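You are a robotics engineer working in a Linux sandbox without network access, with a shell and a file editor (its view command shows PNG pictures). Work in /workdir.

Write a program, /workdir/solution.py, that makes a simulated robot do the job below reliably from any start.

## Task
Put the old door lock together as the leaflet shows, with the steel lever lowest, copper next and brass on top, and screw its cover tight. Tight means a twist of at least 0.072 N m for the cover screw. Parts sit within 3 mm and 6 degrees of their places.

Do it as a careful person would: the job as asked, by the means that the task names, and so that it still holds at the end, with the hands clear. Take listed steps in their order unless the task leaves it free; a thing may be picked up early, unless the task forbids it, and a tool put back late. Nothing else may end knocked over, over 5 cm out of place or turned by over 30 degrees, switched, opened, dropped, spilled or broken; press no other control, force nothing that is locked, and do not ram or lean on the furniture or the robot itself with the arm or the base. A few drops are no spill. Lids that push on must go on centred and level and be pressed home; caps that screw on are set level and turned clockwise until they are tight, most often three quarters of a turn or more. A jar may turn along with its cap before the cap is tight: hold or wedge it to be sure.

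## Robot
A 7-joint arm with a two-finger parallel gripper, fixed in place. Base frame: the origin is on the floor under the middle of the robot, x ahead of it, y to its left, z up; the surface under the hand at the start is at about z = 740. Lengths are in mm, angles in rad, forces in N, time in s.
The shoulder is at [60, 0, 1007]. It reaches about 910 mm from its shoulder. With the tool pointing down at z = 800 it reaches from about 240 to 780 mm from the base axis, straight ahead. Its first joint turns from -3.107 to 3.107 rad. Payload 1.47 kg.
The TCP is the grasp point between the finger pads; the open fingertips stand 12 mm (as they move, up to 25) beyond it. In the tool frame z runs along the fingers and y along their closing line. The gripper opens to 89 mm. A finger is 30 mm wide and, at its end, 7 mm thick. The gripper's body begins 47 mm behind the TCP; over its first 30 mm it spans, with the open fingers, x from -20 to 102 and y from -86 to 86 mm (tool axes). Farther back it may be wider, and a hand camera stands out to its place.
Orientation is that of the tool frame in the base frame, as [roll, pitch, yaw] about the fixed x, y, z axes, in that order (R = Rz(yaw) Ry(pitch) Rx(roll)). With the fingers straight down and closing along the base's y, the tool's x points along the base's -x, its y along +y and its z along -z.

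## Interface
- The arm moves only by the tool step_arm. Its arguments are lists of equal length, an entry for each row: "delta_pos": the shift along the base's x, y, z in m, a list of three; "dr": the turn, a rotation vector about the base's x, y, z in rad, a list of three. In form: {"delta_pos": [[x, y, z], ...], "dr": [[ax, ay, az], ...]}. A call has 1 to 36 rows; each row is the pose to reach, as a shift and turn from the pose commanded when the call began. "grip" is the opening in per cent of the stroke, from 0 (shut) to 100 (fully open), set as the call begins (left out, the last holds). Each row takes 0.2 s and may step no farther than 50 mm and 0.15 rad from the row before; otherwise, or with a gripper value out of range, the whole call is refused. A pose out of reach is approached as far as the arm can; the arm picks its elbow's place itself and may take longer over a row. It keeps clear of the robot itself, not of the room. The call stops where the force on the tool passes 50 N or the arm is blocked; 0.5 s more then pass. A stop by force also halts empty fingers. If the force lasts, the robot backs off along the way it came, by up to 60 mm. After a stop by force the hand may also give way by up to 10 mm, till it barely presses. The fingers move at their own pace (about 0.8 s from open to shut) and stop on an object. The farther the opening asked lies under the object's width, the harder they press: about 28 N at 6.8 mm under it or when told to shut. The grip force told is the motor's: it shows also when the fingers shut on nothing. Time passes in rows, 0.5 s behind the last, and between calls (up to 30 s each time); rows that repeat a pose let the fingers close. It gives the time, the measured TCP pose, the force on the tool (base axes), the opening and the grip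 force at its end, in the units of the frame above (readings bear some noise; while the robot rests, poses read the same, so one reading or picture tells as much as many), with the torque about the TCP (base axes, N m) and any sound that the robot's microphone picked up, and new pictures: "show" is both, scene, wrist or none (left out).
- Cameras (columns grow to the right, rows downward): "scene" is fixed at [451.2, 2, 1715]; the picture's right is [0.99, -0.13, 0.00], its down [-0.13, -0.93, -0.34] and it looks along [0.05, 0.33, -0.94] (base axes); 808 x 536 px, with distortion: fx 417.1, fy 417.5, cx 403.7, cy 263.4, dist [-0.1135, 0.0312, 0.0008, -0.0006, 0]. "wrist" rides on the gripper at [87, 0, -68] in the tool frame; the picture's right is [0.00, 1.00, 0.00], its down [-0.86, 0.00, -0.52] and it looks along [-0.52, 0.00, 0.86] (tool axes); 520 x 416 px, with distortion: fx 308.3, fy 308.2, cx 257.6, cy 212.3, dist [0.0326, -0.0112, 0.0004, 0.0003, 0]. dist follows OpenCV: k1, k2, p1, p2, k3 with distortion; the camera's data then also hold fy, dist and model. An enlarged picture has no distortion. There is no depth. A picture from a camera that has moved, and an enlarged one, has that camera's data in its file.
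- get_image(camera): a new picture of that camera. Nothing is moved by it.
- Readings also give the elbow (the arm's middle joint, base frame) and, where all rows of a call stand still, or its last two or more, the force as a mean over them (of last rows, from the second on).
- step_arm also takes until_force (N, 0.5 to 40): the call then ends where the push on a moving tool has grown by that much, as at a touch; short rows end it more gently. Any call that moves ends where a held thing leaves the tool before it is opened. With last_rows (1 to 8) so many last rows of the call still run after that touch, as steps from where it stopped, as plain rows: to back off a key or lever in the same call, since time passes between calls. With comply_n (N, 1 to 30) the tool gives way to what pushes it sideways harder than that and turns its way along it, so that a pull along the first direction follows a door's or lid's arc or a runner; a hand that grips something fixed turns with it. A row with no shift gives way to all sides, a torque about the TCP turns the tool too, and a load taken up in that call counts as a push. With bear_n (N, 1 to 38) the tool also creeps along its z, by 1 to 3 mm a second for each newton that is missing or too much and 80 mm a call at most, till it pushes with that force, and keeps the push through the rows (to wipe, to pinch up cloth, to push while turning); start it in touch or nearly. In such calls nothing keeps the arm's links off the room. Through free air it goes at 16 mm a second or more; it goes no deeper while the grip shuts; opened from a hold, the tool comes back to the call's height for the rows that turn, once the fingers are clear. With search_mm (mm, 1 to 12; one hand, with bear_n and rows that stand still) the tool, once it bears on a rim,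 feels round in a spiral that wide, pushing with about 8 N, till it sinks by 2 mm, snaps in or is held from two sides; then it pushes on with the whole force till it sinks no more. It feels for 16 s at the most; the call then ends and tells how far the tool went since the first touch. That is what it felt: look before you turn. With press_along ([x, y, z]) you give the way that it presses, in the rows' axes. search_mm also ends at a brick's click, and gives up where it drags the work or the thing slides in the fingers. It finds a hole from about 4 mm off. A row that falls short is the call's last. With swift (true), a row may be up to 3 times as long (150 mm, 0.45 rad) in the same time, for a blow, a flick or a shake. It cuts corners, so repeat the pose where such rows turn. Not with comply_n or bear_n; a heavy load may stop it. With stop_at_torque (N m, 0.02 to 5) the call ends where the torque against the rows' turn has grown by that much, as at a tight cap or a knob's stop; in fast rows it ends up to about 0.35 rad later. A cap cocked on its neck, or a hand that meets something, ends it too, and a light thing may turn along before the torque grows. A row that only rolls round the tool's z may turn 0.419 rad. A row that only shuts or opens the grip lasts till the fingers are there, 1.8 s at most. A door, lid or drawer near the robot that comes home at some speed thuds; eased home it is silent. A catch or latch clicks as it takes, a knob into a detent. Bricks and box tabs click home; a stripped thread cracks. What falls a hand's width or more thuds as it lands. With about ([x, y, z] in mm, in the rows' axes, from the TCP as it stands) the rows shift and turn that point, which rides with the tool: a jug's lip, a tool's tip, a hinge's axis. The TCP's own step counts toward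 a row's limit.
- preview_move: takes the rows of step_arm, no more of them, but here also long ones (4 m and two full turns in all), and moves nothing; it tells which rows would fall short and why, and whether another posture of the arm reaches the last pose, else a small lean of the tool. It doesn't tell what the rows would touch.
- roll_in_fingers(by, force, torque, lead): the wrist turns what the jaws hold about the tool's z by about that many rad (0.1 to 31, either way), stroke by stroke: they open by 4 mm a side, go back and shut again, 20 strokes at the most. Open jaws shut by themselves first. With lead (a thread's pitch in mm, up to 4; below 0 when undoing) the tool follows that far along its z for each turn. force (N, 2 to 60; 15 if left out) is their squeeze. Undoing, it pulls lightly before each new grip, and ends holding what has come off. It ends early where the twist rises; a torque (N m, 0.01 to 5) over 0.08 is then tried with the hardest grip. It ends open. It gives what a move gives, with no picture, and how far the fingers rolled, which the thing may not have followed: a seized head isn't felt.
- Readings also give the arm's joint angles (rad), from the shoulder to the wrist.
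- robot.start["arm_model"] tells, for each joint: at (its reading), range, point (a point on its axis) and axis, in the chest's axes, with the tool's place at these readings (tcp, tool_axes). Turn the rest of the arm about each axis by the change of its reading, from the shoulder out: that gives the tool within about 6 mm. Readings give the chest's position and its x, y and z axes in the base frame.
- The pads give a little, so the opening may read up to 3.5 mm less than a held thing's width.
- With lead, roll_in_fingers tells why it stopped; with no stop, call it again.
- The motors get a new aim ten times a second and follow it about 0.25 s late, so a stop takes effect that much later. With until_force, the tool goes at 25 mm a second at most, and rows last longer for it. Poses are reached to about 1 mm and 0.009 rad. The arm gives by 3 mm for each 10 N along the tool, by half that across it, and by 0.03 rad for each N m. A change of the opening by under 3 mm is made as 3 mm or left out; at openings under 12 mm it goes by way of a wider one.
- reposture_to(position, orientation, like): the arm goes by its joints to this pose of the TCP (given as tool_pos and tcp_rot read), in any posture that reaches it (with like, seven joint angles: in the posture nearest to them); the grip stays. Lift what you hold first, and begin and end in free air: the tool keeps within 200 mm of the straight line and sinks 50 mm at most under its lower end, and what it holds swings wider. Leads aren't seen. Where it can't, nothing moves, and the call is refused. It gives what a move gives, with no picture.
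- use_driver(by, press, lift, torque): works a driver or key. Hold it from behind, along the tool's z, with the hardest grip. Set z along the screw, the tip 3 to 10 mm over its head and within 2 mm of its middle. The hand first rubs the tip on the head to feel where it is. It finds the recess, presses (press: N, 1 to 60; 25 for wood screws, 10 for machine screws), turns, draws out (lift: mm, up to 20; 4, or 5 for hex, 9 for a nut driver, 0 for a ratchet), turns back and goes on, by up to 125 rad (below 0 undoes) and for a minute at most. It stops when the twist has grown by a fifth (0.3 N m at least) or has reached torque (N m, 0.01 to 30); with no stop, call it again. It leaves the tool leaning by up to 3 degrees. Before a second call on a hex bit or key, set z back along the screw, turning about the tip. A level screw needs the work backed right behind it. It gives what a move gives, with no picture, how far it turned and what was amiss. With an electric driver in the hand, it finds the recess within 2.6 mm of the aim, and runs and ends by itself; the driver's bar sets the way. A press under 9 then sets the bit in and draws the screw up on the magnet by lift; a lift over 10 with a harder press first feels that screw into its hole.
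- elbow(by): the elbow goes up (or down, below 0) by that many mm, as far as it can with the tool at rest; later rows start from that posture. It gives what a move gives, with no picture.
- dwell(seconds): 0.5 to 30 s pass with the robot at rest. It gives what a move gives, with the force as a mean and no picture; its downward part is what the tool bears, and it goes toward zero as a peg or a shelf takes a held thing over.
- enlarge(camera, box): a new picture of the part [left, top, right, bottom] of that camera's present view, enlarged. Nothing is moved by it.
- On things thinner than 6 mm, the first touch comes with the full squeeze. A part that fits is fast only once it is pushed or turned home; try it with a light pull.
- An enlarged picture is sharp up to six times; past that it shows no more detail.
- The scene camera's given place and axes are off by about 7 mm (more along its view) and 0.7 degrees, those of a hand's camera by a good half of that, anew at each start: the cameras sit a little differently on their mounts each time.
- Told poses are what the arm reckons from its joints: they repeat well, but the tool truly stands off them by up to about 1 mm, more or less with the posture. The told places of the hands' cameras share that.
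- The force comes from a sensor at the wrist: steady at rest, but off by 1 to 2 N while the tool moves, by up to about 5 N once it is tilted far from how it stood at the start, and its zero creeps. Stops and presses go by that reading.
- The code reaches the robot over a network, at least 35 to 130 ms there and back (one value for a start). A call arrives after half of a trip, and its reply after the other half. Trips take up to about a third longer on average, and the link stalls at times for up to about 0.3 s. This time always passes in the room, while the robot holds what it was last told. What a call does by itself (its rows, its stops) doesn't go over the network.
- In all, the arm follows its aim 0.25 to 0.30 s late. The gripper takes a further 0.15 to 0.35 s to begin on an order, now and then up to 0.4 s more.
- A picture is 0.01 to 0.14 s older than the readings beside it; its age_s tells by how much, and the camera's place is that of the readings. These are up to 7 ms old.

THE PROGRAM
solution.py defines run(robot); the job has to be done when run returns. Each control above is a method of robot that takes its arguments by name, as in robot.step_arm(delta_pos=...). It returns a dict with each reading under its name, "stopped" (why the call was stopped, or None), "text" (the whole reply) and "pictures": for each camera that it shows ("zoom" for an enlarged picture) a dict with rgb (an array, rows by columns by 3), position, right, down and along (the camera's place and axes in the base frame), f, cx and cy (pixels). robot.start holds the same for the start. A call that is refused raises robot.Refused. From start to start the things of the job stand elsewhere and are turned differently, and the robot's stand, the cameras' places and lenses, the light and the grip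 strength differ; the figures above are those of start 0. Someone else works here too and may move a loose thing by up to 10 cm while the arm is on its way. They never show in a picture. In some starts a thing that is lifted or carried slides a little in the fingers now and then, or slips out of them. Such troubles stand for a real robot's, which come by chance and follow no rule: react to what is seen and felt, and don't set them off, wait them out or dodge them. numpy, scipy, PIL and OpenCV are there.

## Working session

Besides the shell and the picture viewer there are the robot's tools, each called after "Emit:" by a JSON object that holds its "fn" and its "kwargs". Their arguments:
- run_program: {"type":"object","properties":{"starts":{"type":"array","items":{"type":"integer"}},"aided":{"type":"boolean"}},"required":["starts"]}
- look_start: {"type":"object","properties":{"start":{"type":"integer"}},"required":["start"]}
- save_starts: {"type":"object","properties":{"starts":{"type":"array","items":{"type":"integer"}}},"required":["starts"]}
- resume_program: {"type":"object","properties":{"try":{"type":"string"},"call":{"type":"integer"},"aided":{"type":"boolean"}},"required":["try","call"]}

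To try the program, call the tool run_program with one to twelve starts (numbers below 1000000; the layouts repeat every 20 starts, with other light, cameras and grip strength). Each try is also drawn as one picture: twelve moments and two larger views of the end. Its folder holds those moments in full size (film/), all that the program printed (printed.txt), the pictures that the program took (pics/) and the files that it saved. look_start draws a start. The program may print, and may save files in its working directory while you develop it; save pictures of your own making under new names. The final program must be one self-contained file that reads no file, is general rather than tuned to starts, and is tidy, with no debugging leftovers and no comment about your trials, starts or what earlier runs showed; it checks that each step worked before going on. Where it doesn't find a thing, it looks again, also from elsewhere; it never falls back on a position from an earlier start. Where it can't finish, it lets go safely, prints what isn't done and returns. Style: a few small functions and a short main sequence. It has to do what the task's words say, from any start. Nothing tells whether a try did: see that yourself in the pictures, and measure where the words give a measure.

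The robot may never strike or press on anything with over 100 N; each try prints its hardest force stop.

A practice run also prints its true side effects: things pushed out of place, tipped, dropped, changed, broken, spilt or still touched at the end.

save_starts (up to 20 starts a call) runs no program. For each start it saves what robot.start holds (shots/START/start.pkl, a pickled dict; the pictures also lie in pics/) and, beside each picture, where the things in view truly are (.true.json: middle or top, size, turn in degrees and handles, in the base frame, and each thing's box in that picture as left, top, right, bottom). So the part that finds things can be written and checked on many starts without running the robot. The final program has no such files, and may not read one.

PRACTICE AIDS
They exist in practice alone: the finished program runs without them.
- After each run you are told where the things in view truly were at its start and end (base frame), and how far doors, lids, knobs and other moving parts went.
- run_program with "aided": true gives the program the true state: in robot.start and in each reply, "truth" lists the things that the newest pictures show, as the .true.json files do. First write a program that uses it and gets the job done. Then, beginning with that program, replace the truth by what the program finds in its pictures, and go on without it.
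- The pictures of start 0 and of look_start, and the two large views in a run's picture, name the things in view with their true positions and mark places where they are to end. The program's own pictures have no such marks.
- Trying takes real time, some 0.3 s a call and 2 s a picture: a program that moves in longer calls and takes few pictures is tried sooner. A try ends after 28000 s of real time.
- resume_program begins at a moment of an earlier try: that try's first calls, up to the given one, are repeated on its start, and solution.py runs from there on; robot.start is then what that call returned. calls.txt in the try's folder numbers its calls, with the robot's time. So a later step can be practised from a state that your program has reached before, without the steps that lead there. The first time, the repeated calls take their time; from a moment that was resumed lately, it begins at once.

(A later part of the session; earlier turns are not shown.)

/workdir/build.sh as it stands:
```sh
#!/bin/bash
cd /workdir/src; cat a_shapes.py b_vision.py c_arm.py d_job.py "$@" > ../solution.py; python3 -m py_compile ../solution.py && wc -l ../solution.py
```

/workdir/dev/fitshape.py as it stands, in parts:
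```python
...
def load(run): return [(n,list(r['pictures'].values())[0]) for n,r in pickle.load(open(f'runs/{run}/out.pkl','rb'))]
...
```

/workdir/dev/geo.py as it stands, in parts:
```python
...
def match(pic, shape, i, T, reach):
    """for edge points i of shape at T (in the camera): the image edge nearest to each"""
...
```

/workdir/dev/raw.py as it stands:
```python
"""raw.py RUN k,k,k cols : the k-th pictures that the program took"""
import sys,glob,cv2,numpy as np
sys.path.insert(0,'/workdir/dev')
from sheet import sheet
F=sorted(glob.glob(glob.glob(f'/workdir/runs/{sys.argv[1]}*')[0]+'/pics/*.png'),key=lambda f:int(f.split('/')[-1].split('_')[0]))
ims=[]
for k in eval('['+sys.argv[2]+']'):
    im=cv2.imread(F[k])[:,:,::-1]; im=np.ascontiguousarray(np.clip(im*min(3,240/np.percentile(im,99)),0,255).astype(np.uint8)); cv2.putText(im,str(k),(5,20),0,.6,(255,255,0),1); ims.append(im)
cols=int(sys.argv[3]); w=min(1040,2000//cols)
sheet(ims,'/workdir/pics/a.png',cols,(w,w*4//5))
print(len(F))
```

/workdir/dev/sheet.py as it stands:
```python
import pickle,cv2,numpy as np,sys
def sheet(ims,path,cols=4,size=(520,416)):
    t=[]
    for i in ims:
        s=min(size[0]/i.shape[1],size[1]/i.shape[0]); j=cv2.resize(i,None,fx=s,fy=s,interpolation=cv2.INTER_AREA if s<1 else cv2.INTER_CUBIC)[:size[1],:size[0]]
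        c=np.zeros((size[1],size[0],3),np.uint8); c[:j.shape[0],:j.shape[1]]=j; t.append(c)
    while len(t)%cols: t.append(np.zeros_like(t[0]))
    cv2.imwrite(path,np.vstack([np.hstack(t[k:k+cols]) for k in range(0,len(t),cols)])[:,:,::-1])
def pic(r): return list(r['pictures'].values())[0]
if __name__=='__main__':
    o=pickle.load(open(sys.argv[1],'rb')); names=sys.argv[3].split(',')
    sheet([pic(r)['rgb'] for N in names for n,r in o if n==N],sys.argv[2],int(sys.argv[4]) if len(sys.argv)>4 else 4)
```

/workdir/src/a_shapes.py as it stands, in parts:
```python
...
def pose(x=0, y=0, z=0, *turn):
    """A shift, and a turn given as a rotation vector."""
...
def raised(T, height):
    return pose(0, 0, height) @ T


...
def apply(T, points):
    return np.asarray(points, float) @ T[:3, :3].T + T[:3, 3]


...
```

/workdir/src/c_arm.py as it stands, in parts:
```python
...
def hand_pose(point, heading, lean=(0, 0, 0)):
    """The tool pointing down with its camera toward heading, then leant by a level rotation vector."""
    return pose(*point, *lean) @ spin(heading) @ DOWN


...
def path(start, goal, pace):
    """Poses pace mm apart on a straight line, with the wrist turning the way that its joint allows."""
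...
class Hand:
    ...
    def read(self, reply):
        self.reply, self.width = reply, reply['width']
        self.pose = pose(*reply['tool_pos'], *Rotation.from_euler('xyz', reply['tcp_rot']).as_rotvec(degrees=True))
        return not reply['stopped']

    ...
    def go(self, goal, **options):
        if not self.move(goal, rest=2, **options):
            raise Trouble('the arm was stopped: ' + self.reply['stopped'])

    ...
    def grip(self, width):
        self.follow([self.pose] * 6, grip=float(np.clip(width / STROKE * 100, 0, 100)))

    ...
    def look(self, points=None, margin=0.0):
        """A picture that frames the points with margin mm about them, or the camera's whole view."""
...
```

```bash
cd /workdir; cut -c1-330 runs/011_start0/printed.txt
```

```text
start 732.3 [408.9, 410.6, 805.5] 84.4 F [1.0, 0.1, 0.1] M [-0.02, 0.15, 0.04] w 8.9 27.8  []
32 0.05 740.5 [408.5, 410.0, 805.6] 134.3 F [-0.1, -0.3, 0.1] M [0.0, 0.09, 0.0] w 8.9 27.7 stopped in row 3: the torque grew by the amount asked; the c []
    screw [(-60.0, 774.0)]
32 0.07 756.3 [408.8, 410.2, 805.5] 82.3 F [0.3, 0.0, 0.0] M [0.0, 0.06, 0.0] w 8.9 28.0 stopped in row 28: the torque grew by the amount asked; the  []
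    screw [(-62.0, 774.0)]
32 0.1 771.8 [408.9, 410.5, 805.3] 73.2 F [0.7, 0.0, -0.1] M [0.07, 0.11, 0.02] w 8.9 27.7  []
    screw [(-64.0, 774.0)]
8 0.07 778.9 [408.3, 410.2, 805.3] 135.6 F [0.2, -0.5, -0.2] M [0.03, 0.14, 0.02] w 8.9 27.9 stopped in row 2: the torque grew by the amount asked; the c []
    screw [(-64.0, 774.0)]
8 0.1 788.1 [408.8, 410.4, 805.4] 79.2 F [-0.1, -0.1, -0.1] M [-0.02, 0.06, 0.03] w 8.9 27.4 stopped in row 9: the torque grew by the amount asked; the c []
    screw [(-64.0, 774.0)]
8 0.13 798.2 [409.2, 410.8, 805.5] 73.2 F [0.8, 0.0, 0.3] M [0.01, 0.06, 0.01] w 8.9 27.9  []
    screw [(-65.0, 774.0)]
8 0.16 807.9 [408.8, 410.7, 805.2] 72.9 F [0.3, -0.1, 0.2] M [-0.02, 0.06, 0.04] w 8.9 28.7  []
    screw [(-65.0, 774.0)]
8 0.2 817.0 [408.9, 410.7, 805.2] 73.1 F [0.7, 0.0, -0.3] M [-0.02, 0.08, 0.04] w 8.9 28.1  []
    screw [(-66.0, 774.0)]
3 0.1 824.5 [408.0, 411.1, 805.6] 109.2 F [0.0, -0.7, 0.0] M [0.01, 0.07, -0.02] w 8.9 28.1 stopped in row 3: the torque grew by the amount asked; the c []
    screw [(-66.0, 774.0)]
3 0.15 832.4 [409.0, 411.0, 805.2] 73.4 F [3.1, -0.4, -0.2] M [0.05, 0.04, 0.05] w 8.9 27.8  []
    screw [(-66.0, 774.0)]
3 0.2 840.6 [409.1, 411.6, 805.5] 73.0 F [2.8, 0.2, 0.2] M [-0.03, -0.03, 0.05] w 8.9 27.6  []
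    screw [(-66.0, 774.0)]
3 0.3 848.6 [409.0, 411.2, 805.4] 72.8 F [2.5, 0.4, 0.0] M [0.03, 0.01, 0.01] w 8.9 28.1  []
    screw [(-66.0, 774.0)]
time: 869.3
tool_pos: [409.5, 411.0, 805.8]
tcp_rot: [-3.136, -0.005, 1.119]
force: [-0.1, 0.3, 0.2]
mean force: [0.01, 0.22, 0.09]
moment: [-0.03, -0.02, 0.02]
width: 14.4
grasp_force: 0.2
joint angles: [0.553, 0.464, 0.335, 1.948, -0.206, 0.761, -0.115]
elbow: [200.2, 106.9, 1247.0]
chest position: [-0.1, 0.0, 1006.8]
chest axes: [[1.0, 0.0, 0.0], [0.0, 1.0, 0.0], [0.0, 0.0, 1.0]]
fingers rolled: 0.593
strokes: 2
    screw [(-67.0, 774.0)]
time: 878.8
tool_pos: [408.1, 410.4, 805.7]
tcp_rot: [-3.135, 0.004, 1.227]
force: [0.2, 0.1, 0.2]
mean force: [0.35, 0.08, 0.07]
moment: [-0.01, 0.04, 0.02]
width: 14.4
grasp_force: 0.1
joint angles: [0.536, 0.468, 0.356, 1.941, -0.22, 0.775, -0.211]
elbow: [201.9, 106.0, 1246.0]
chest position: [-0.1, 0.0, 1006.8]
chest axes: [[1.0, 0.0, 0.0], [0.0, 1.0, 0.0], [0.0, 0.0, 1.0]]
fingers rolled: 0.593
strokes: 1
    screw [(-67.0, 774.0)]
```

```bash
cd /workdir; ls shots shots/0 shots/0/pics; python3 - <<'EOF'
import re,numpy as np,json,glob
txt=open('truths.txt').read().split('== ')[1:]
for b in txt:
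    s=int(b.split()[0]); T={}
    for l in b.split('\n')[1:]:
        m=re.match(r'\s+([a-z ]+) (\[.*?\]) (\[.*?\]) (\S+) (\[.*?\])(.*)',l)
        if m: T[m[1]]=(np.array(eval(m[2])),eval(m[3]),float(m[4]),m[6])
    yaw=T['door key'][2] if 'door key' in T else None
    if 'cross screwdriver' not in T: print(s,'no driver',list(T)); continue
    d=T['cross screwdriver']; a=np.radians(yaw); R=np.array([[np.cos(a),np.sin(a)],[-np.sin(a),np.cos(a)]])
    h=np.array(eval(d[3].strip()))[0] if d[3].strip() else d[0]
    print(s,'bench yaw',yaw,'driver mid',(R@d[0][:2]).round(),d[0][2],'size',d[1],'yaw rel',(d[2]-yaw)%360,'handle',(R@h[:2]).round(),'r',np.hypot(*h[:2]).round(),'key',(R@T['door key'][0][:2]).round(), 'cover',(R@T['lock cover'][0][:2]).round() if 'lock cover' in T else None)
EOF
```

```text
shots:
0
1
10
11
12
13
14
15
16
17
18
19
2
3
4
5
6
7
8
9

shots/0:
pics
start.pkl

shots/0/pics:
000_scene.json
000_scene.png
000_scene.true.json
000_wrist.json
000_wrist.png
000_wrist.true.json
0 bench yaw -45.0 driver mid [ 13. 438.] 755.0 size [204.0, 34.0, 31.0] yaw rel 181.0 handle [ 70. 439.] r 445.0 key [255. 610.] cover [279. 465.]
1 bench yaw -45.0 driver mid [ 30. 408.] 755.0 size [204.0, 34.0, 31.0] yaw rel 179.0 handle [ 87. 408.] r 417.0 key [255. 610.] cover [298. 467.]
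2 bench yaw -45.0 driver mid [  8. 427.] 755.0 size [204.0, 34.0, 31.0] yaw rel 192.0 handle [ 64. 440.] r 444.0 key [255. 610.] cover [280. 455.]
3 bench yaw -45.0 driver mid [ 26. 448.] 755.0 size [204.0, 34.0, 31.0] yaw rel 172.0 handle [ 82. 440.] r 447.0 key [255. 610.] cover [296. 479.]
4 bench yaw -90.0 driver mid [ 53. 433.] 755.0 size [204.0, 34.0, 31.0] yaw rel 181.0 handle [110. 434.] r 448.0 key [255. 610.] cover [289. 471.]
5 bench yaw -45.0 driver mid [  4. 420.] 755.0 size [204.0, 34.0, 31.0] yaw rel 175.0 handle [ 60. 415.] r 419.0 key [255. 610.] cover [285. 484.]
6 bench yaw -45.0 driver mid [ 48. 427.] 755.0 size [204.0, 34.0, 31.0] yaw rel 187.0 handle [103. 434.] r 446.0 key [255. 610.] cover [279. 490.]
7 bench yaw -45.0 driver mid [ 59. 412.] 755.0 size [204.0, 34.0, 31.0] yaw rel 182.0 handle [115. 414.] r 429.0 key [255. 610.] cover [292. 500.]
8 bench yaw -45.0 driver mid [ -9. 439.] 755.0 size [204.0, 34.0, 31.0] yaw rel 163.0 handle [ 45. 422.] r 424.0 key [255. 610.] cover [267. 479.]
9 no driver ['latch bolt', 'dead bolt', 'spindle hub', 'steel lever', 'copper lever', 'brass lever', 'lock cover', 'knob rose', 'door knob', 'door key', 'cover screw']
10 bench yaw -45.0 driver mid [ 59. 436.] 755.0 size [204.0, 34.0, 31.0] yaw rel 168.0 handle [115. 424.] r 439.0 key [255. 610.] cover [286. 489.]
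11 bench yaw -45.0 driver mid [ -9. 394.] 755.0 size [204.0, 34.0, 31.0] yaw rel 179.0 handle [ 47. 394.] r 397.0 key [255. 610.] cover [274. 491.]
12 no driver ['latch bolt', 'dead bolt', 'spindle hub', 'steel lever', 'copper lever', 'brass lever', 'lock cover', 'knob rose', 'door knob', 'door key', 'cover screw']
13 bench yaw -45.0 driver mid [ -4. 445.] 755.0 size [204.0, 34.0, 31.0] yaw rel 179.0 handle [ 52. 445.] r 449.0 key [255. 610.] cover [247. 455.]
14 bench yaw -45.0 driver mid [ -4. 445.] 755.0 size [204.0, 34.0, 31.0] yaw rel 170.0 handle [ 53. 435.] r 438.0 key [255. 610.] cover [272. 457.]
15 bench yaw -45.0 driver mid [  3. 430.] 755.0 size [204.0, 34.0, 31.0] yaw rel 163.0 handle [ 57. 413.] r 417.0 key [255. 610.] cover [247. 455.]
16 bench yaw -45.0 driver mid [ 25. 443.] 755.0 size [204.0, 34.0, 31.0] yaw rel 188.0 handle [ 81. 452.] r 459.0 key [255. 610.] cover [247. 466.]
17 no driver ['latch bolt', 'dead bolt', 'spindle hub', 'steel lever', 'copper lever', 'brass lever', 'lock cover', 'knob rose', 'door knob', 'door key', 'cover screw']
18 bench yaw -45.0 driver mid [  1. 419.] 755.0 size [204.0, 34.0, 31.0] yaw rel 189.0 handle [ 57. 429.] r 432.0 key [255. 610.] cover [269. 486.]
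19 bench yaw -45.0 driver mid [  0. 457.] 755.0 size [204.0, 34.0, 31.0] yaw rel 175.0 handle [ 56. 452.] r 455.0 key [255. 610.] cover [246. 465.]
```

```bash
cd /workdir; ls pics; for r in 002 003 004 005 006 007; do echo $r $(ls runs/${r}_start0/pics | wc -l); done; python3 dev/raw.py 007 "*range(0,30)" 6
```

```text
a.png
b.png
c.png
leaf.png
m_scene_0.png
m_scene_12.png
m_scene_16.png
m_scene_4.png
m_scene_8.png
m_wrist_0.png
m_wrist_10.png
parts.png
002 24
003 58
004 180
005 42
006 60
007 188
94
```

View /workdir/pics/a.png

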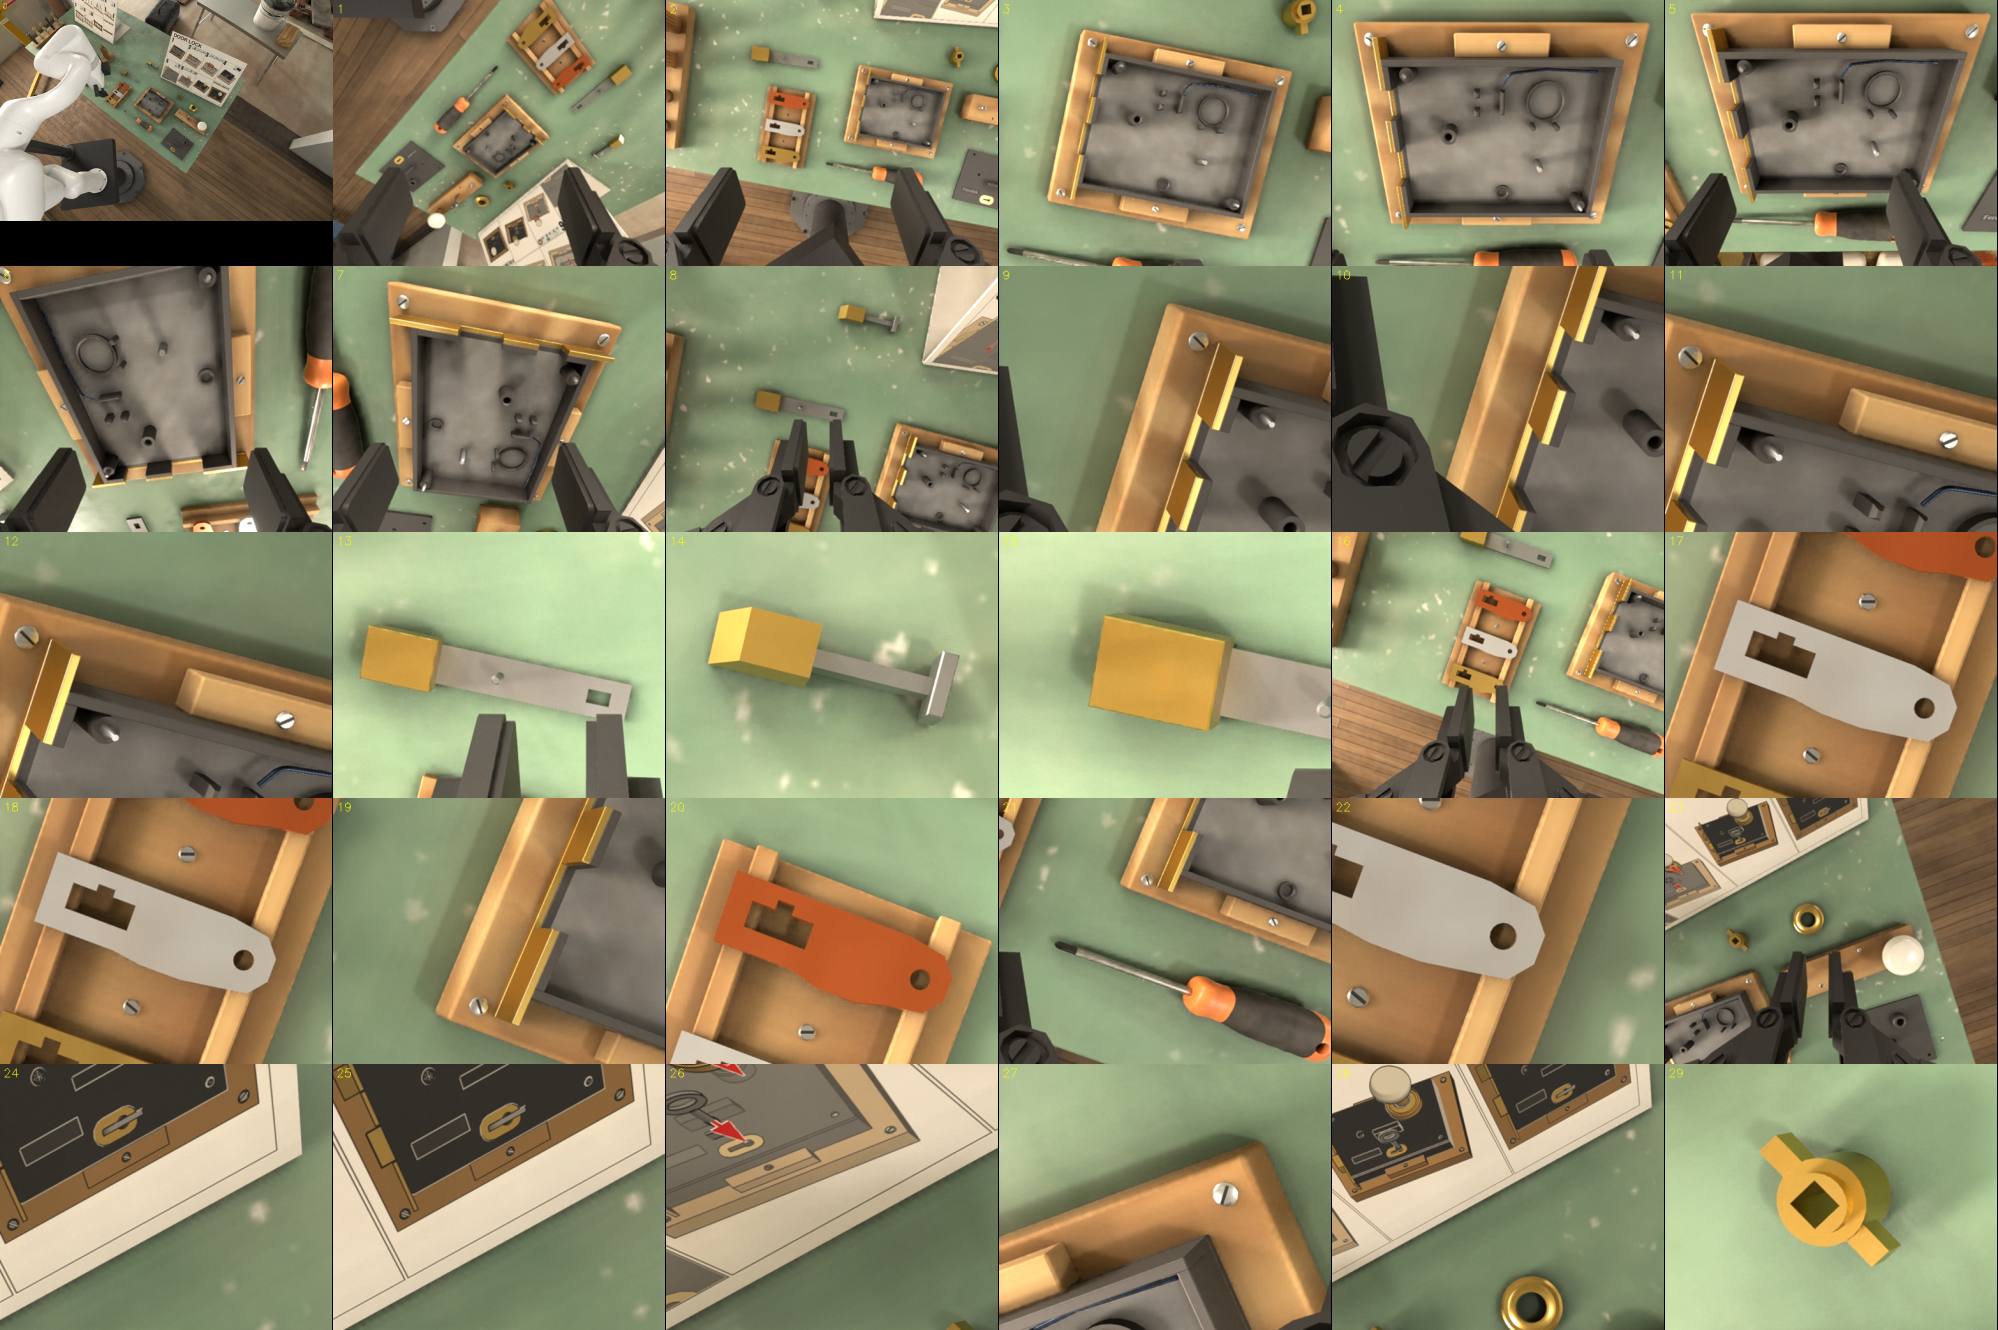

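```bash
cd /workdir; python3 - <<'EOF'
import cv2,sys,numpy as np
sys.path.insert(0,'dev')
from sheet import sheet
ims=[]
for s in (9,12,17):
    for c in ('scene','wrist'):
        im=cv2.imread(f'shots/{s}/pics/000_{c}.png')[:,:,::-1]
        ims.append(np.ascontiguousarray(np.clip(im*min(3,240/np.percentile(im,99)),0,255).astype(np.uint8)))
sheet(ims,'pics/a.png',2,(900,620))
EOF
```

```text
(no output)
```

View /workdir/pics/a.png

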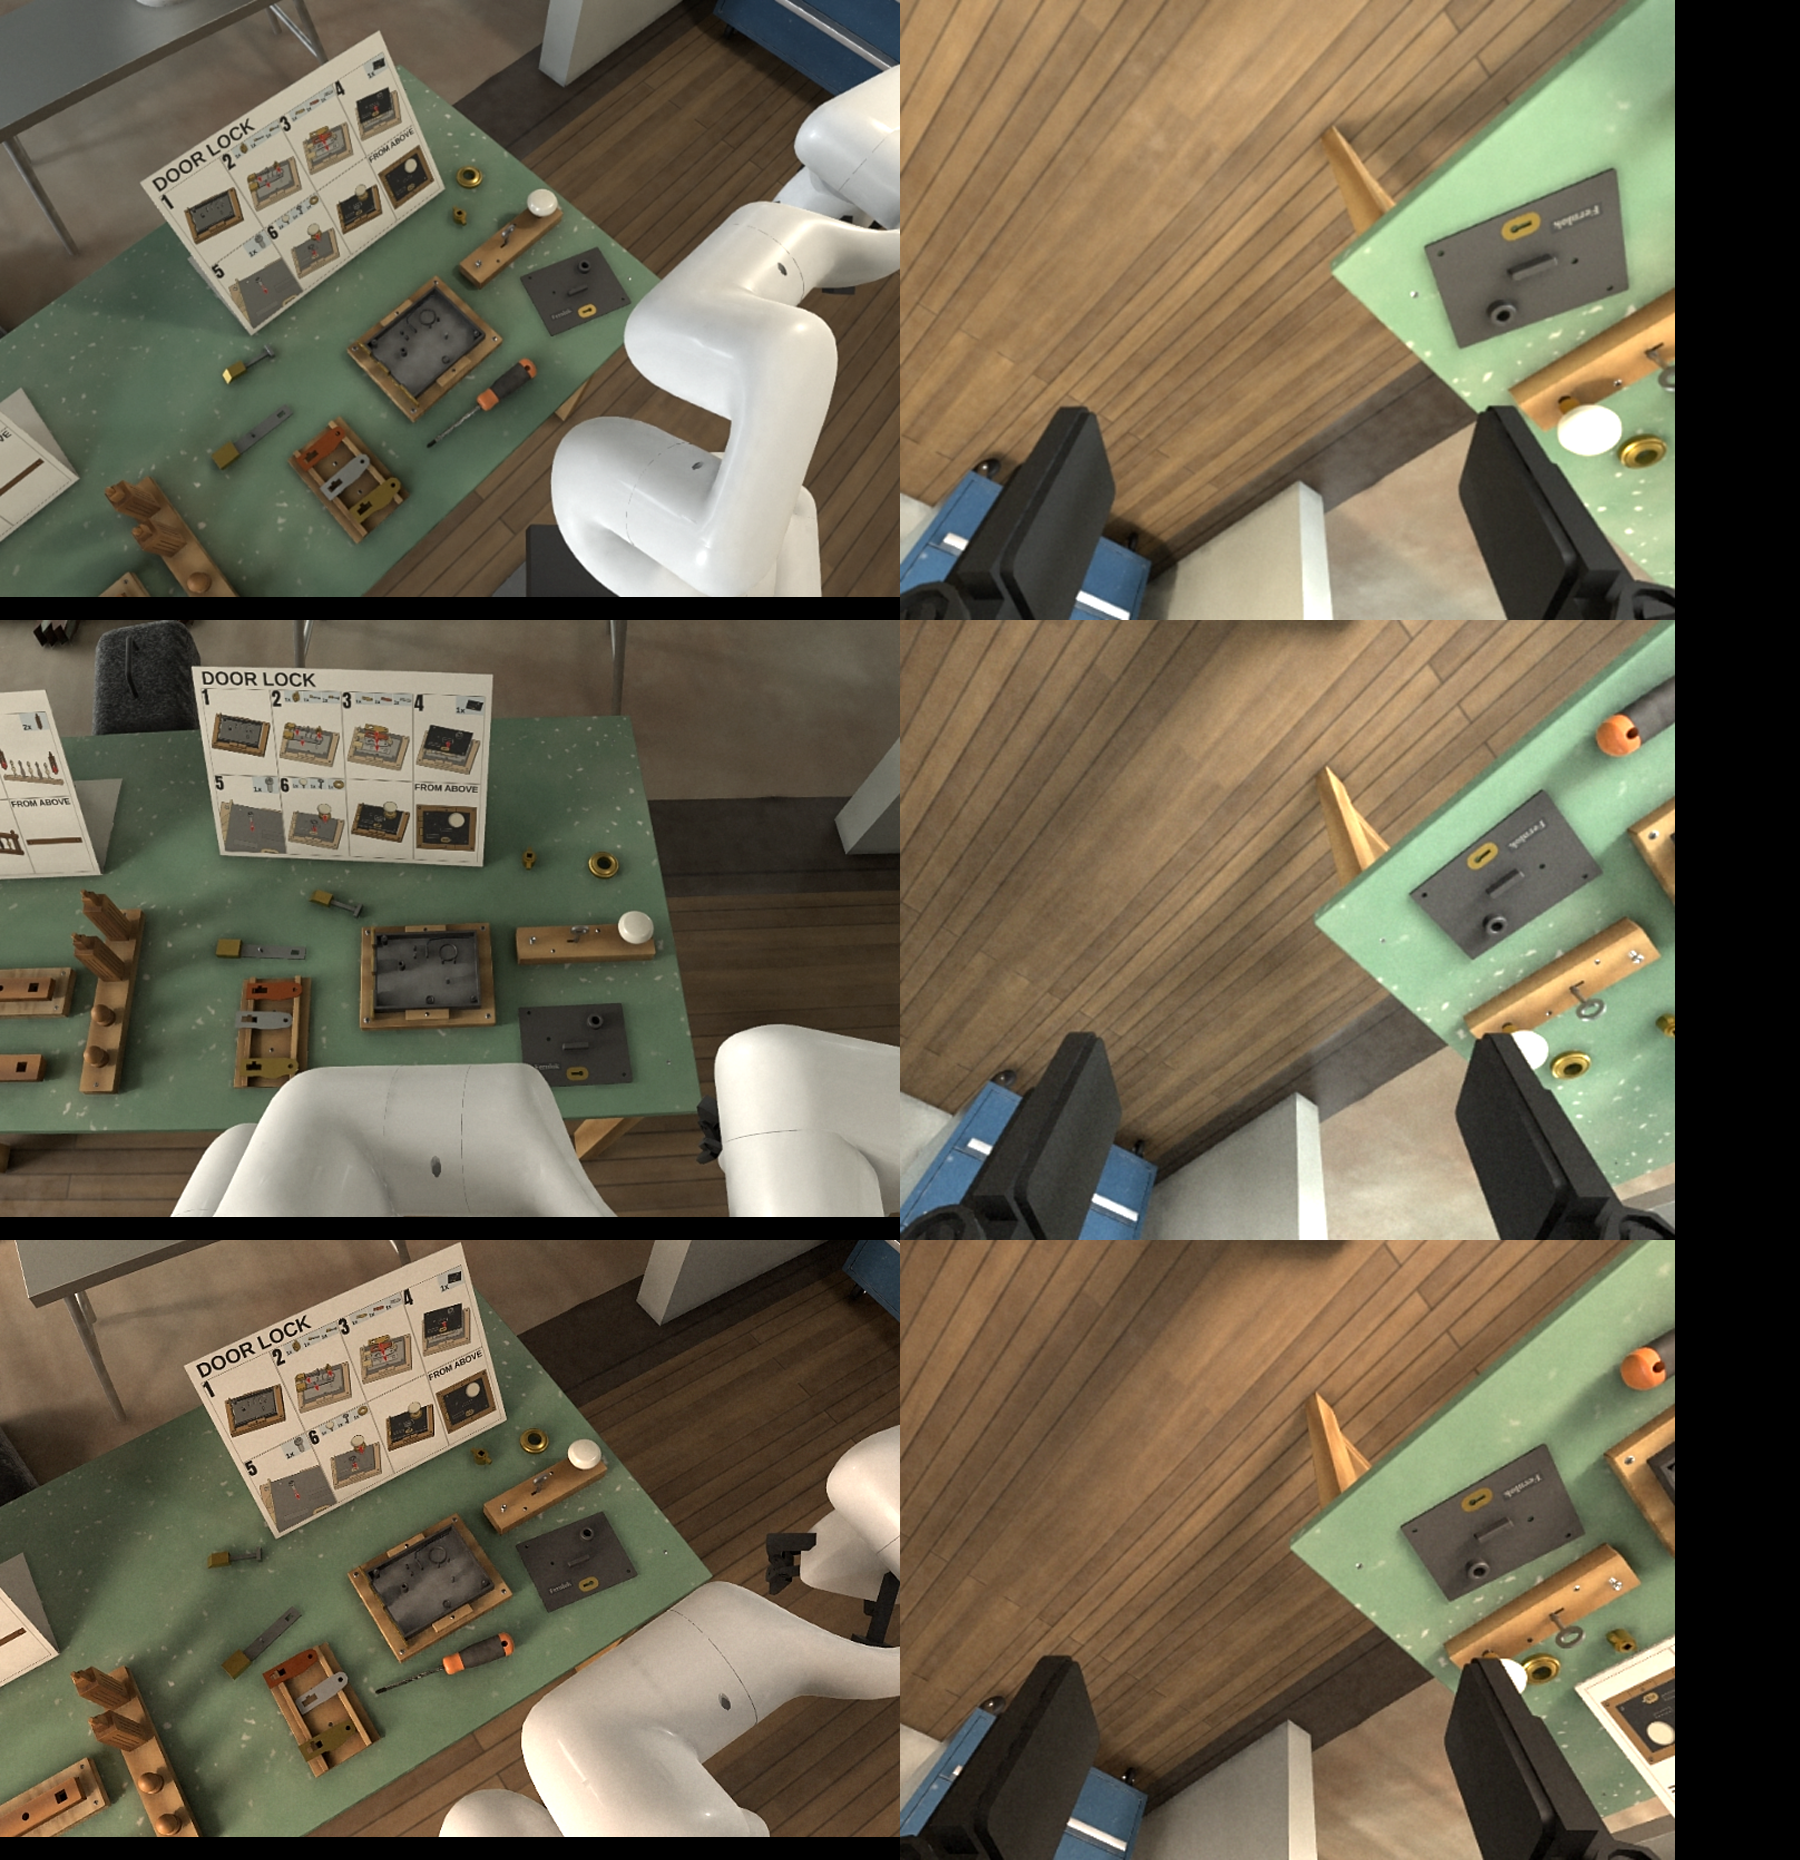

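View /workdir/pics/leaf.png

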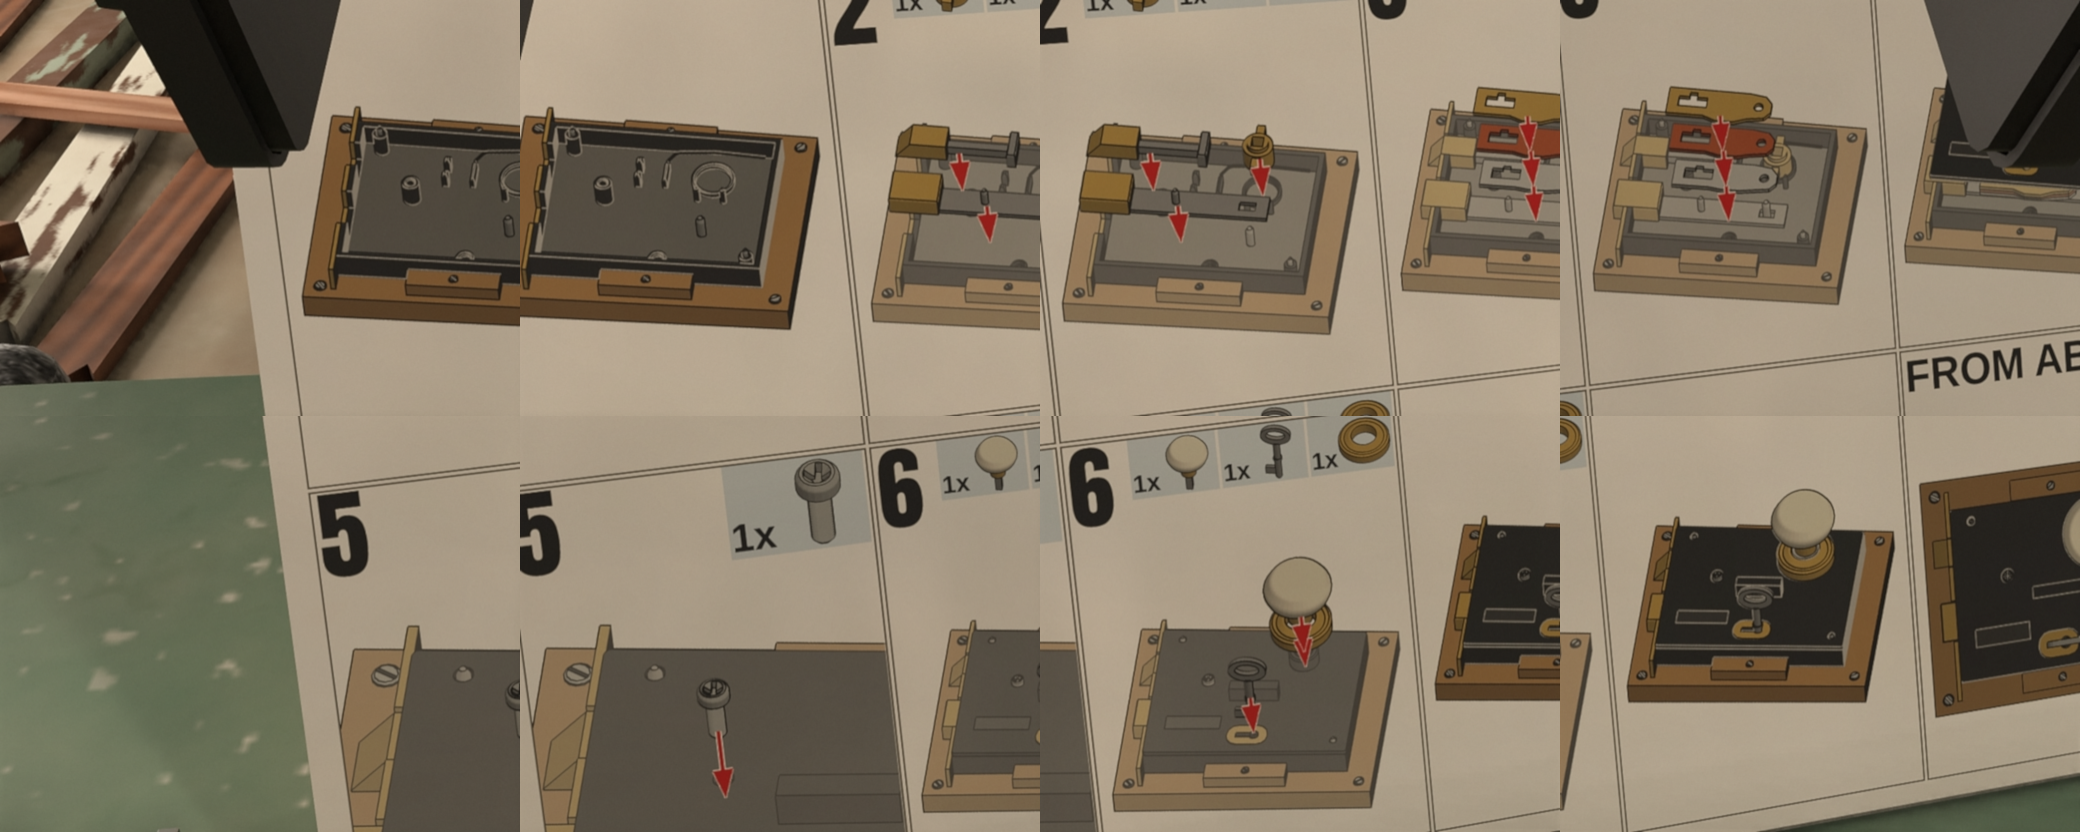

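```bash
cd /workdir; grep -i "driver" truths.txt; for s in 9 12 17; do python3 -c "
import json
for c in ('scene','wrist'):
    t=json.load(open('shots/$s/pics/000_%s.true.json'%c)); print([x['name'] for x in (t if isinstance(t,list) else t['things'])])"; done; sed -n 1,60p runs/008_start0/printed.txt | cut -c1-200; sed -n 215,243p runs/008_start0/calls.txt | tr '\n' ';'
```

```text
    cross screwdriver [319.0, 300.0, 755.0] [204.0, 34.0, 31.0] 136.0 [740.0, 771.0] [[360.0, 261.0, 755.0]]
    cross screwdriver [310.0, 267.0, 755.0] [204.0, 34.0, 31.0] 134.0 [740.0, 771.0] [[350.0, 227.0, 755.0]]
    cross screwdriver [308.0, 296.0, 755.0] [204.0, 34.0, 31.0] 147.0 [740.0, 771.0] [[356.0, 266.0, 755.0]]
    cross screwdriver [335.0, 298.0, 755.0] [204.0, 34.0, 31.0] 127.0 [740.0, 771.0] [[369.0, 253.0, 755.0]]
    cross screwdriver [433.0, -53.0, 755.0] [204.0, 34.0, 31.0] 91.0 [740.0, 771.0] [[434.0, -110.0, 755.0]]
    cross screwdriver [300.0, 294.0, 755.0] [204.0, 34.0, 31.0] 130.0 [740.0, 771.0] [[336.0, 251.0, 755.0]]
    cross screwdriver [336.0, 268.0, 755.0] [204.0, 34.0, 31.0] 142.0 [740.0, 771.0] [[380.0, 234.0, 755.0]]
    cross screwdriver [333.0, 249.0, 755.0] [204.0, 34.0, 31.0] 137.0 [740.0, 771.0] [[374.0, 211.0, 755.0]]
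    cross screwdriver [304.0, 317.0, 755.0] [204.0, 34.0, 31.0] 118.0 [740.0, 771.0] [[330.0, 267.0, 755.0]]
    cross screwdriver [350.0, 266.0, 755.0] [204.0, 34.0, 31.0] 123.0 [740.0, 771.0] [[381.0, 219.0, 755.0]]
    cross screwdriver [272.0, 285.0, 755.0] [204.0, 34.0, 31.0] 134.0 [740.0, 771.0] [[312.0, 245.0, 755.0]]
    cross screwdriver [312.0, 318.0, 755.0] [204.0, 34.0, 31.0] 134.0 [740.0, 771.0] [[352.0, 278.0, 755.0]]
    cross screwdriver [312.0, 317.0, 755.0] [204.0, 34.0, 31.0] 125.0 [740.0, 771.0] [[345.0, 270.0, 755.0]]
    cross screwdriver [306.0, 302.0, 755.0] [204.0, 34.0, 31.0] 118.0 [740.0, 771.0] [[332.0, 252.0, 755.0]]
    cross screwdriver [331.0, 296.0, 755.0] [204.0, 34.0, 31.0] 143.0 [740.0, 771.0] [[377.0, 262.0, 755.0]]
    cross screwdriver [297.0, 296.0, 755.0] [204.0, 34.0, 31.0] 144.0 [740.0, 771.0] [[343.0, 263.0, 755.0]]
    cross screwdriver [323.0, 323.0, 755.0] [204.0, 34.0, 31.0] 130.0 [740.0, 771.0] [[359.0, 280.0, 755.0]]
['latch bolt', 'dead bolt', 'spindle hub', 'steel lever', 'copper lever', 'brass lever', 'lock cover', 'knob rose', 'door knob', 'door key', 'cover screw']
['latch bolt', 'dead bolt', 'spindle hub', 'steel lever', 'copper lever', 'brass lever', 'lock cover', 'knob rose', 'door knob', 'door key', 'cover screw']
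['latch bolt', 'dead bolt', 'spindle hub', 'steel lever', 'copper lever', 'brass lever', 'lock cover', 'knob rose', 'door knob', 'door key', 'cover screw']
['latch bolt', 'dead bolt', 'spindle hub', 'steel lever', 'copper lever', 'brass lever', 'lock cover', 'knob rose', 'door knob', 'door key', 'cover screw']
['latch bolt', 'dead bolt', 'spindle hub', 'steel lever', 'copper lever', 'brass lever', 'lock cover', 'knob rose', 'door knob', 'door key', 'cover screw']
['latch bolt', 'dead bolt', 'spindle hub', 'steel lever', 'copper lever', 'brass lever', 'lock cover', 'knob rose', 'door knob', 'door key', 'cover screw']
case score 0.5018830033564106 [  -4.5 -130.4   -0.    -0.    -0.  -100. ]
      [0] CASE fit 0.60 moved [ 2.43 -2.58  1.99] [-0.34  0.07 -1.02] 1.3s
      [1] CASE fit 0.49 moved [ 2.63 -2.76  2.04] [ 0.33 -0.37 -1.  ] 0.8s
      [2] CASE fit 0.53 moved [ 1.73 -1.95 -5.21] [-0.45 -0.62 -1.08] 0.7s
      [3] CASE fit 0.42 moved [ 1.45 -1.64 -5.18] [ 0.54  1.12 -1.08] 0.6s
      [4] CASE fit 0.43 moved [-0.33  1.71 -4.2 ] [-0.22  0.2  -1.03] 0.6s
      [5] CASE fit 0.34 moved [ 2.54 -1.04 -3.3 ] [ 0.13  0.52 -1.02] 0.6s
      [6] CASE fit 0.41 moved [-0.86  0.44  1.89] [ 0.7  -0.59 -0.09] 0.5s
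      [7] CASE fit 0.41 moved [-0.43  0.19 -0.99] [ 1.05 -0.63 -0.1 ] 0.5s
      [8] CASE fit 0.68 moved [ 0.41 -0.45  0.09] [ 0.16  0.1  -0.11] 0.4s
      [9] CASE fit 0.68 moved [ 0.41 -0.45 -3.9 ] [ 0.16  0.1  -0.11] 0.4s
      [10] CASE fit 0.41 moved [ 1.73 -1.5  -2.43] [-0.67 -0.15 -0.04] 0.4s
      [11] CASE fit 0.68 moved [ 0. -0.  0.] [ 0.  0. -0.] 0.3s
      [12] CASE fit 0.40 moved [-2.37  0.48  1.67] [-0.33 -0.35  0.08] 0.6s
      [13] CASE fit 0.45 moved [ 1.93 -1.91  0.57] [ 0.92 -0.3  -0.02] 0.5s
      [14] CASE fit 0.65 moved [ 0.65 -0.4   0.21] [ 0.16  0.07 -0.11] 0.6s
      [15] CASE fit 0.43 moved [ 1.91 -1.43 -0.12] [-0.47 -0.1  -0.05] 0.6s
      [16] CASE fit 0.30 moved [ 0.9  -0.23 -0.7 ] [-1.54 -0.48 -0.05] 0.6s
      [17] CASE fit 0.66 moved [0.03 0.03 0.04] [0.09 0.01 0.01] 0.4s
      [18] CASE fit 0.26 moved [11.23  6.51  0.76] [0.46 0.19 0.04] 0.6s
      [19] CASE fit 0.36 moved [12.15  1.38  0.97] [0.58 0.12 0.02] 0.6s
      [20] CASE fit 0.60 moved [12.93 -2.16 -0.05] [ 0.61  0.1  -0.11] 0.6s
      [21] CASE fit 0.37 moved [13.9  -6.1  -0.88] [ 0.54  0.28 -0.12] 0.6s
      [22] CASE fit 0.24 moved [12.5  -9.4   0.09] [ 0.16 -0.12 -0.14] 0.6s
      [23] CASE fit 0.62 moved [ 0.03 -0.03  0.01] [0.02 0.03 0.  ] 0.6s
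      [24] CASE fit 0.33 moved [  4.86 -11.43   1.43] [ 0.69 -0.79 -0.29] 0.6s
      [25] CASE fit 0.36 moved [  3.19 -11.38  -0.33] [0.57 0.02 0.07] 0.7s
      [26] CASE fit 0.54 moved [  0.95 -12.55   0.07] [ 0.3  -0.25 -0.11] 0.6s
      [27] CASE fit 0.34 moved [ -0.34 -13.17  -0.94] [-0.13 -0.7  -0.24] 0.7s
      [28] CASE fit 0.24 moved [ 1.61 -9.97  0.12] [ 1.76 -0.74 -0.07] 0.7s
      [29] CASE fit 0.56 moved [-0. -0.  0.] [ 0.01 -0.    0.  ] 0.5s
calibration [ 7.5   1.05  0.26  0.2   0.17 -0.03  8.73 -0.19 -0.04  0.4  -0.04  0.01] 0.1618796482586049 0.058599878294542815
touch 5.788521723827898 [427.38 378.52 761.11] [ 7.48  4.05 -4.69]
== hub 50.1
plan 5 180.0 (0, 2, 5) [-0. -0. -0.] -148.0
      [30] HUB fit 0.03 moved [ 1.76 -0.95 -0.  ] [ 0.    0.   -0.28] 0.3s
   guess HUB 0.44 [ 30.81 108.55 -11.6 ] -153.0
      [31] HUB fit 0.73 moved [-0.57 -1.56  0.34] [ 0.05  0.02 -1.16] 0.2s
      [32] HUB fit 0.73 moved [-0.57 -1.56  0.34] [-0.05 -0.02 -1.16] 0.2s
== hub 67.9
plan 5 180.0 (0, 2, 5) [-0. -0. -0.] -149.0
      [33] HUB fit 0.72 moved [0.13 0.19 0.16] [-0.   0.  -0.1] 0.3s
      [34] HUB fit 0.76 moved [ 0.15 -0.14  0.1 ] [ 0.    0.   -0.01] 0.1s
lowered -0.4753424661272615 [0.04 0.31 0.48]
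gripped 22.1 27.8 [-0.1, -0.3, -0.1] [0.03, -0.04, 0.01]
      [35] HUB fit 0.79 moved [-0.72  0.11 -0.1 ] [0.17 0.23 0.05] 0.2s
held 0.79 [0.14 0.72 0.1 ] [ 0.23  0.17 -0.05] 22.1
      [36] HUB fit 0.78 moved [-0.32  1.04  0.  ] [-0.07  0.   -0.06] 0.1s
held 0.78 [ 0.51 -0.96 -0.01] [ 0.01 -0.07  0.06] 22.1
      [37] CASE fit 0.59 moved [-0.16  0.06  0.1 ] [-0.13  0.03 -0.1 ] 0.8s
clash 0
lowered 1.0 [ 0.19 -0.   -1.  ] [0.4, -0.7, 1.0] [0.07, 0.07, 0.01] stopped in row 4: the force on the tool changed by as much as was asked; the commanded pose now lies on the row's line, as far along
      [38] HUB fit 0.75 moved [ 0.19 -0.11  0.53] [-0.1   0.16 -0.14] 0.2s
placed 0.75 [0.19 0.04 0.53] [-0.1   0.16 -0.14]
== dead bolt 112.6
plan 2 0.0 (3, 0, -1) [ 0. -0.  0.] 75.0
      [39] DEAD_BOLT fit 0.84 moved [0.06 0.35 0.18] [-0.   -0.   -0.42] 0.3s
      [40] DEAD_BOLT fit 0.83 moved [0.09 0.33 0.15] [-0.   -0.    0.02] 0.1s
lowered 0.23262485384312734 [ 0.63  0.43 -0.23]
gripped 19.9 28.1 [-0.4, -0.4, 2.6] [0.12, 0.15, -0.01]
215 339.5 s step_arm;216 340.7 s step_arm;217 341.9 s step_arm;218 343.1 s step_arm;219 344.6 s step_arm;220 346.0 s step_arm;221 348.0 s step_arm;222 349.8 s step_arm;223 349.9 s enlarge;224 352.7 s step_arm;225 355.1 s step_arm;226 355.2 s enlarge;227 357.0 s step_arm;228 357.1 s enlarge;229 358.4 s step_arm;230 359.8 s step_arm;231 361.0 s step_arm;232 363.4 s step_arm;233 365.6 s step_arm;234 365.7 s enlarge;235 368.6 s step_arm;236 368.6 s enlarge;237 368.9 s enlarge;238 370.5 s step_arm;239 371.7 s step_arm;240 372.9 s step_arm;241 374.1 s step_arm;242 375.3 s step_arm;243 376.7 s step_arm;
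```

```bash
cd /workdir; cat > src/exp1.py <<'EOF'

np.set_printoptions(precision=2, suppress=True, linewidth=200)
def run(robot):
    robot.start = dict(robot.get_image(camera='wrist'), **{k: v for k, v in robot.start.items() if k != 'pictures'})
    hand = Hand(robot)
    hand.mount = pose(7.48, 4.05, -4.69, 0.2, 0.17, -0.03)
    hand.grip(89)
    hand.go(raised(hand.pose, 100))
    D = pose(319, 300, 755, 0, 0, 136)
    def view(x, dist, span, tilt=24):
        T = hand_pose((0, 0, 0), 46) @ pose(0, 0, 0, 0, tilt, 0)
        cam = T @ hand.told_camera
        T[:3, 3] = apply(D, (x, 0, 0)) - dist * cam[:3, 2] - cam[:3, 3]
        hand.go(T)
        for a, b in span:
            hand.look(apply(D, [(a, 0, 0), (b, 0, 0)]), 5)
    view(0, 220, [(-105, 105), (-105, 5), (70, 105)], 31)
    view(-55, 150, [(-105, 5)], 31)
    view(90, 150, [(85, 105)], 31)
    view(0, 200, [(-105, 105), (-105, 5), (80, 105)], -10)
EOF
./build.sh exp1.py
```

```text
812 ../solution.py
```

Emit:
{"fn": "resume_program", "kwargs": {"try": "009_start0", "call": 397, "aided": true}}

```text
start 0: the program ran to its end; ended at 747 s after 15 calls; force stops 0; side effects: none; picture: runs/012_start0/film.png
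truly, at the start (base frame, mm): latch bolt middle [450.0, 659.0, 747.0], turned -43.0 degrees; dead bolt middle [300.0, 596.0, 748.0], turned -42.0 degrees; spindle hub middle [585.0, 406.0, 750.0], turned -23.0 degrees; steel lever middle [219.0, 481.0, 755.0], turned -45.0 degrees; copper lever middle [258.0, 520.0, 755.0], turned -45.0 degrees; brass lever middle [179.0, 441.0, 755.0], turned -45.0 degrees; lock cover middle [526.0, 131.0, 748.0], turned -48.0 degrees; knob rose middle [656.0, 323.0, 744.0], turned -17.0 degrees; door knob middle [668.0, 194.0, 781.0], turned -45.0 degrees; door key middle [612.0, 251.0, 777.0], turned -45.0 degrees; cover screw middle [566.0, 297.0, 766.0], turned -45.0 degrees; cross screwdriver middle [319.0, 300.0, 755.0], turned 136.0 degrees
truly, at the end (base frame, mm): dead bolt middle [402.0, 382.0, 769.0], turned -45.0 degrees; lock cover middle [428.0, 379.0, 785.0], turned -45.0 degrees; knob rose middle [656.0, 323.0, 744.0], turned -17.0 degrees; door knob middle [668.0, 194.0, 781.0], turned -45.0 degrees; door key middle [612.0, 251.0, 777.0], turned -45.0 degrees; cross screwdriver middle [319.0, 300.0, 755.0], turned 136.0 degrees; leaflet middle [715.0, 508.0, 873.0], turned -38.0 degrees; acorn finial middle [21.0, 622.0, 778.0], turned -45.0 degrees; acorn finial middle [64.0, 665.0, 778.0], turned -45.0 degrees
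```

```bash
cd /workdir; cat runs/012_start0/printed.txt; ls runs/012_start0/pics; python3 dev/raw.py 012 "*range(1,9)" 2
```

```text
451_wrist.json
451_wrist.png
455_zoom.json
455_zoom.png
456_zoom.json
456_zoom.png
457_zoom.json
457_zoom.png
459_zoom.json
459_zoom.png
461_zoom.json
461_zoom.png
463_zoom.json
463_zoom.png
464_zoom.json
464_zoom.png
465_zoom.json
465_zoom.png
9
```

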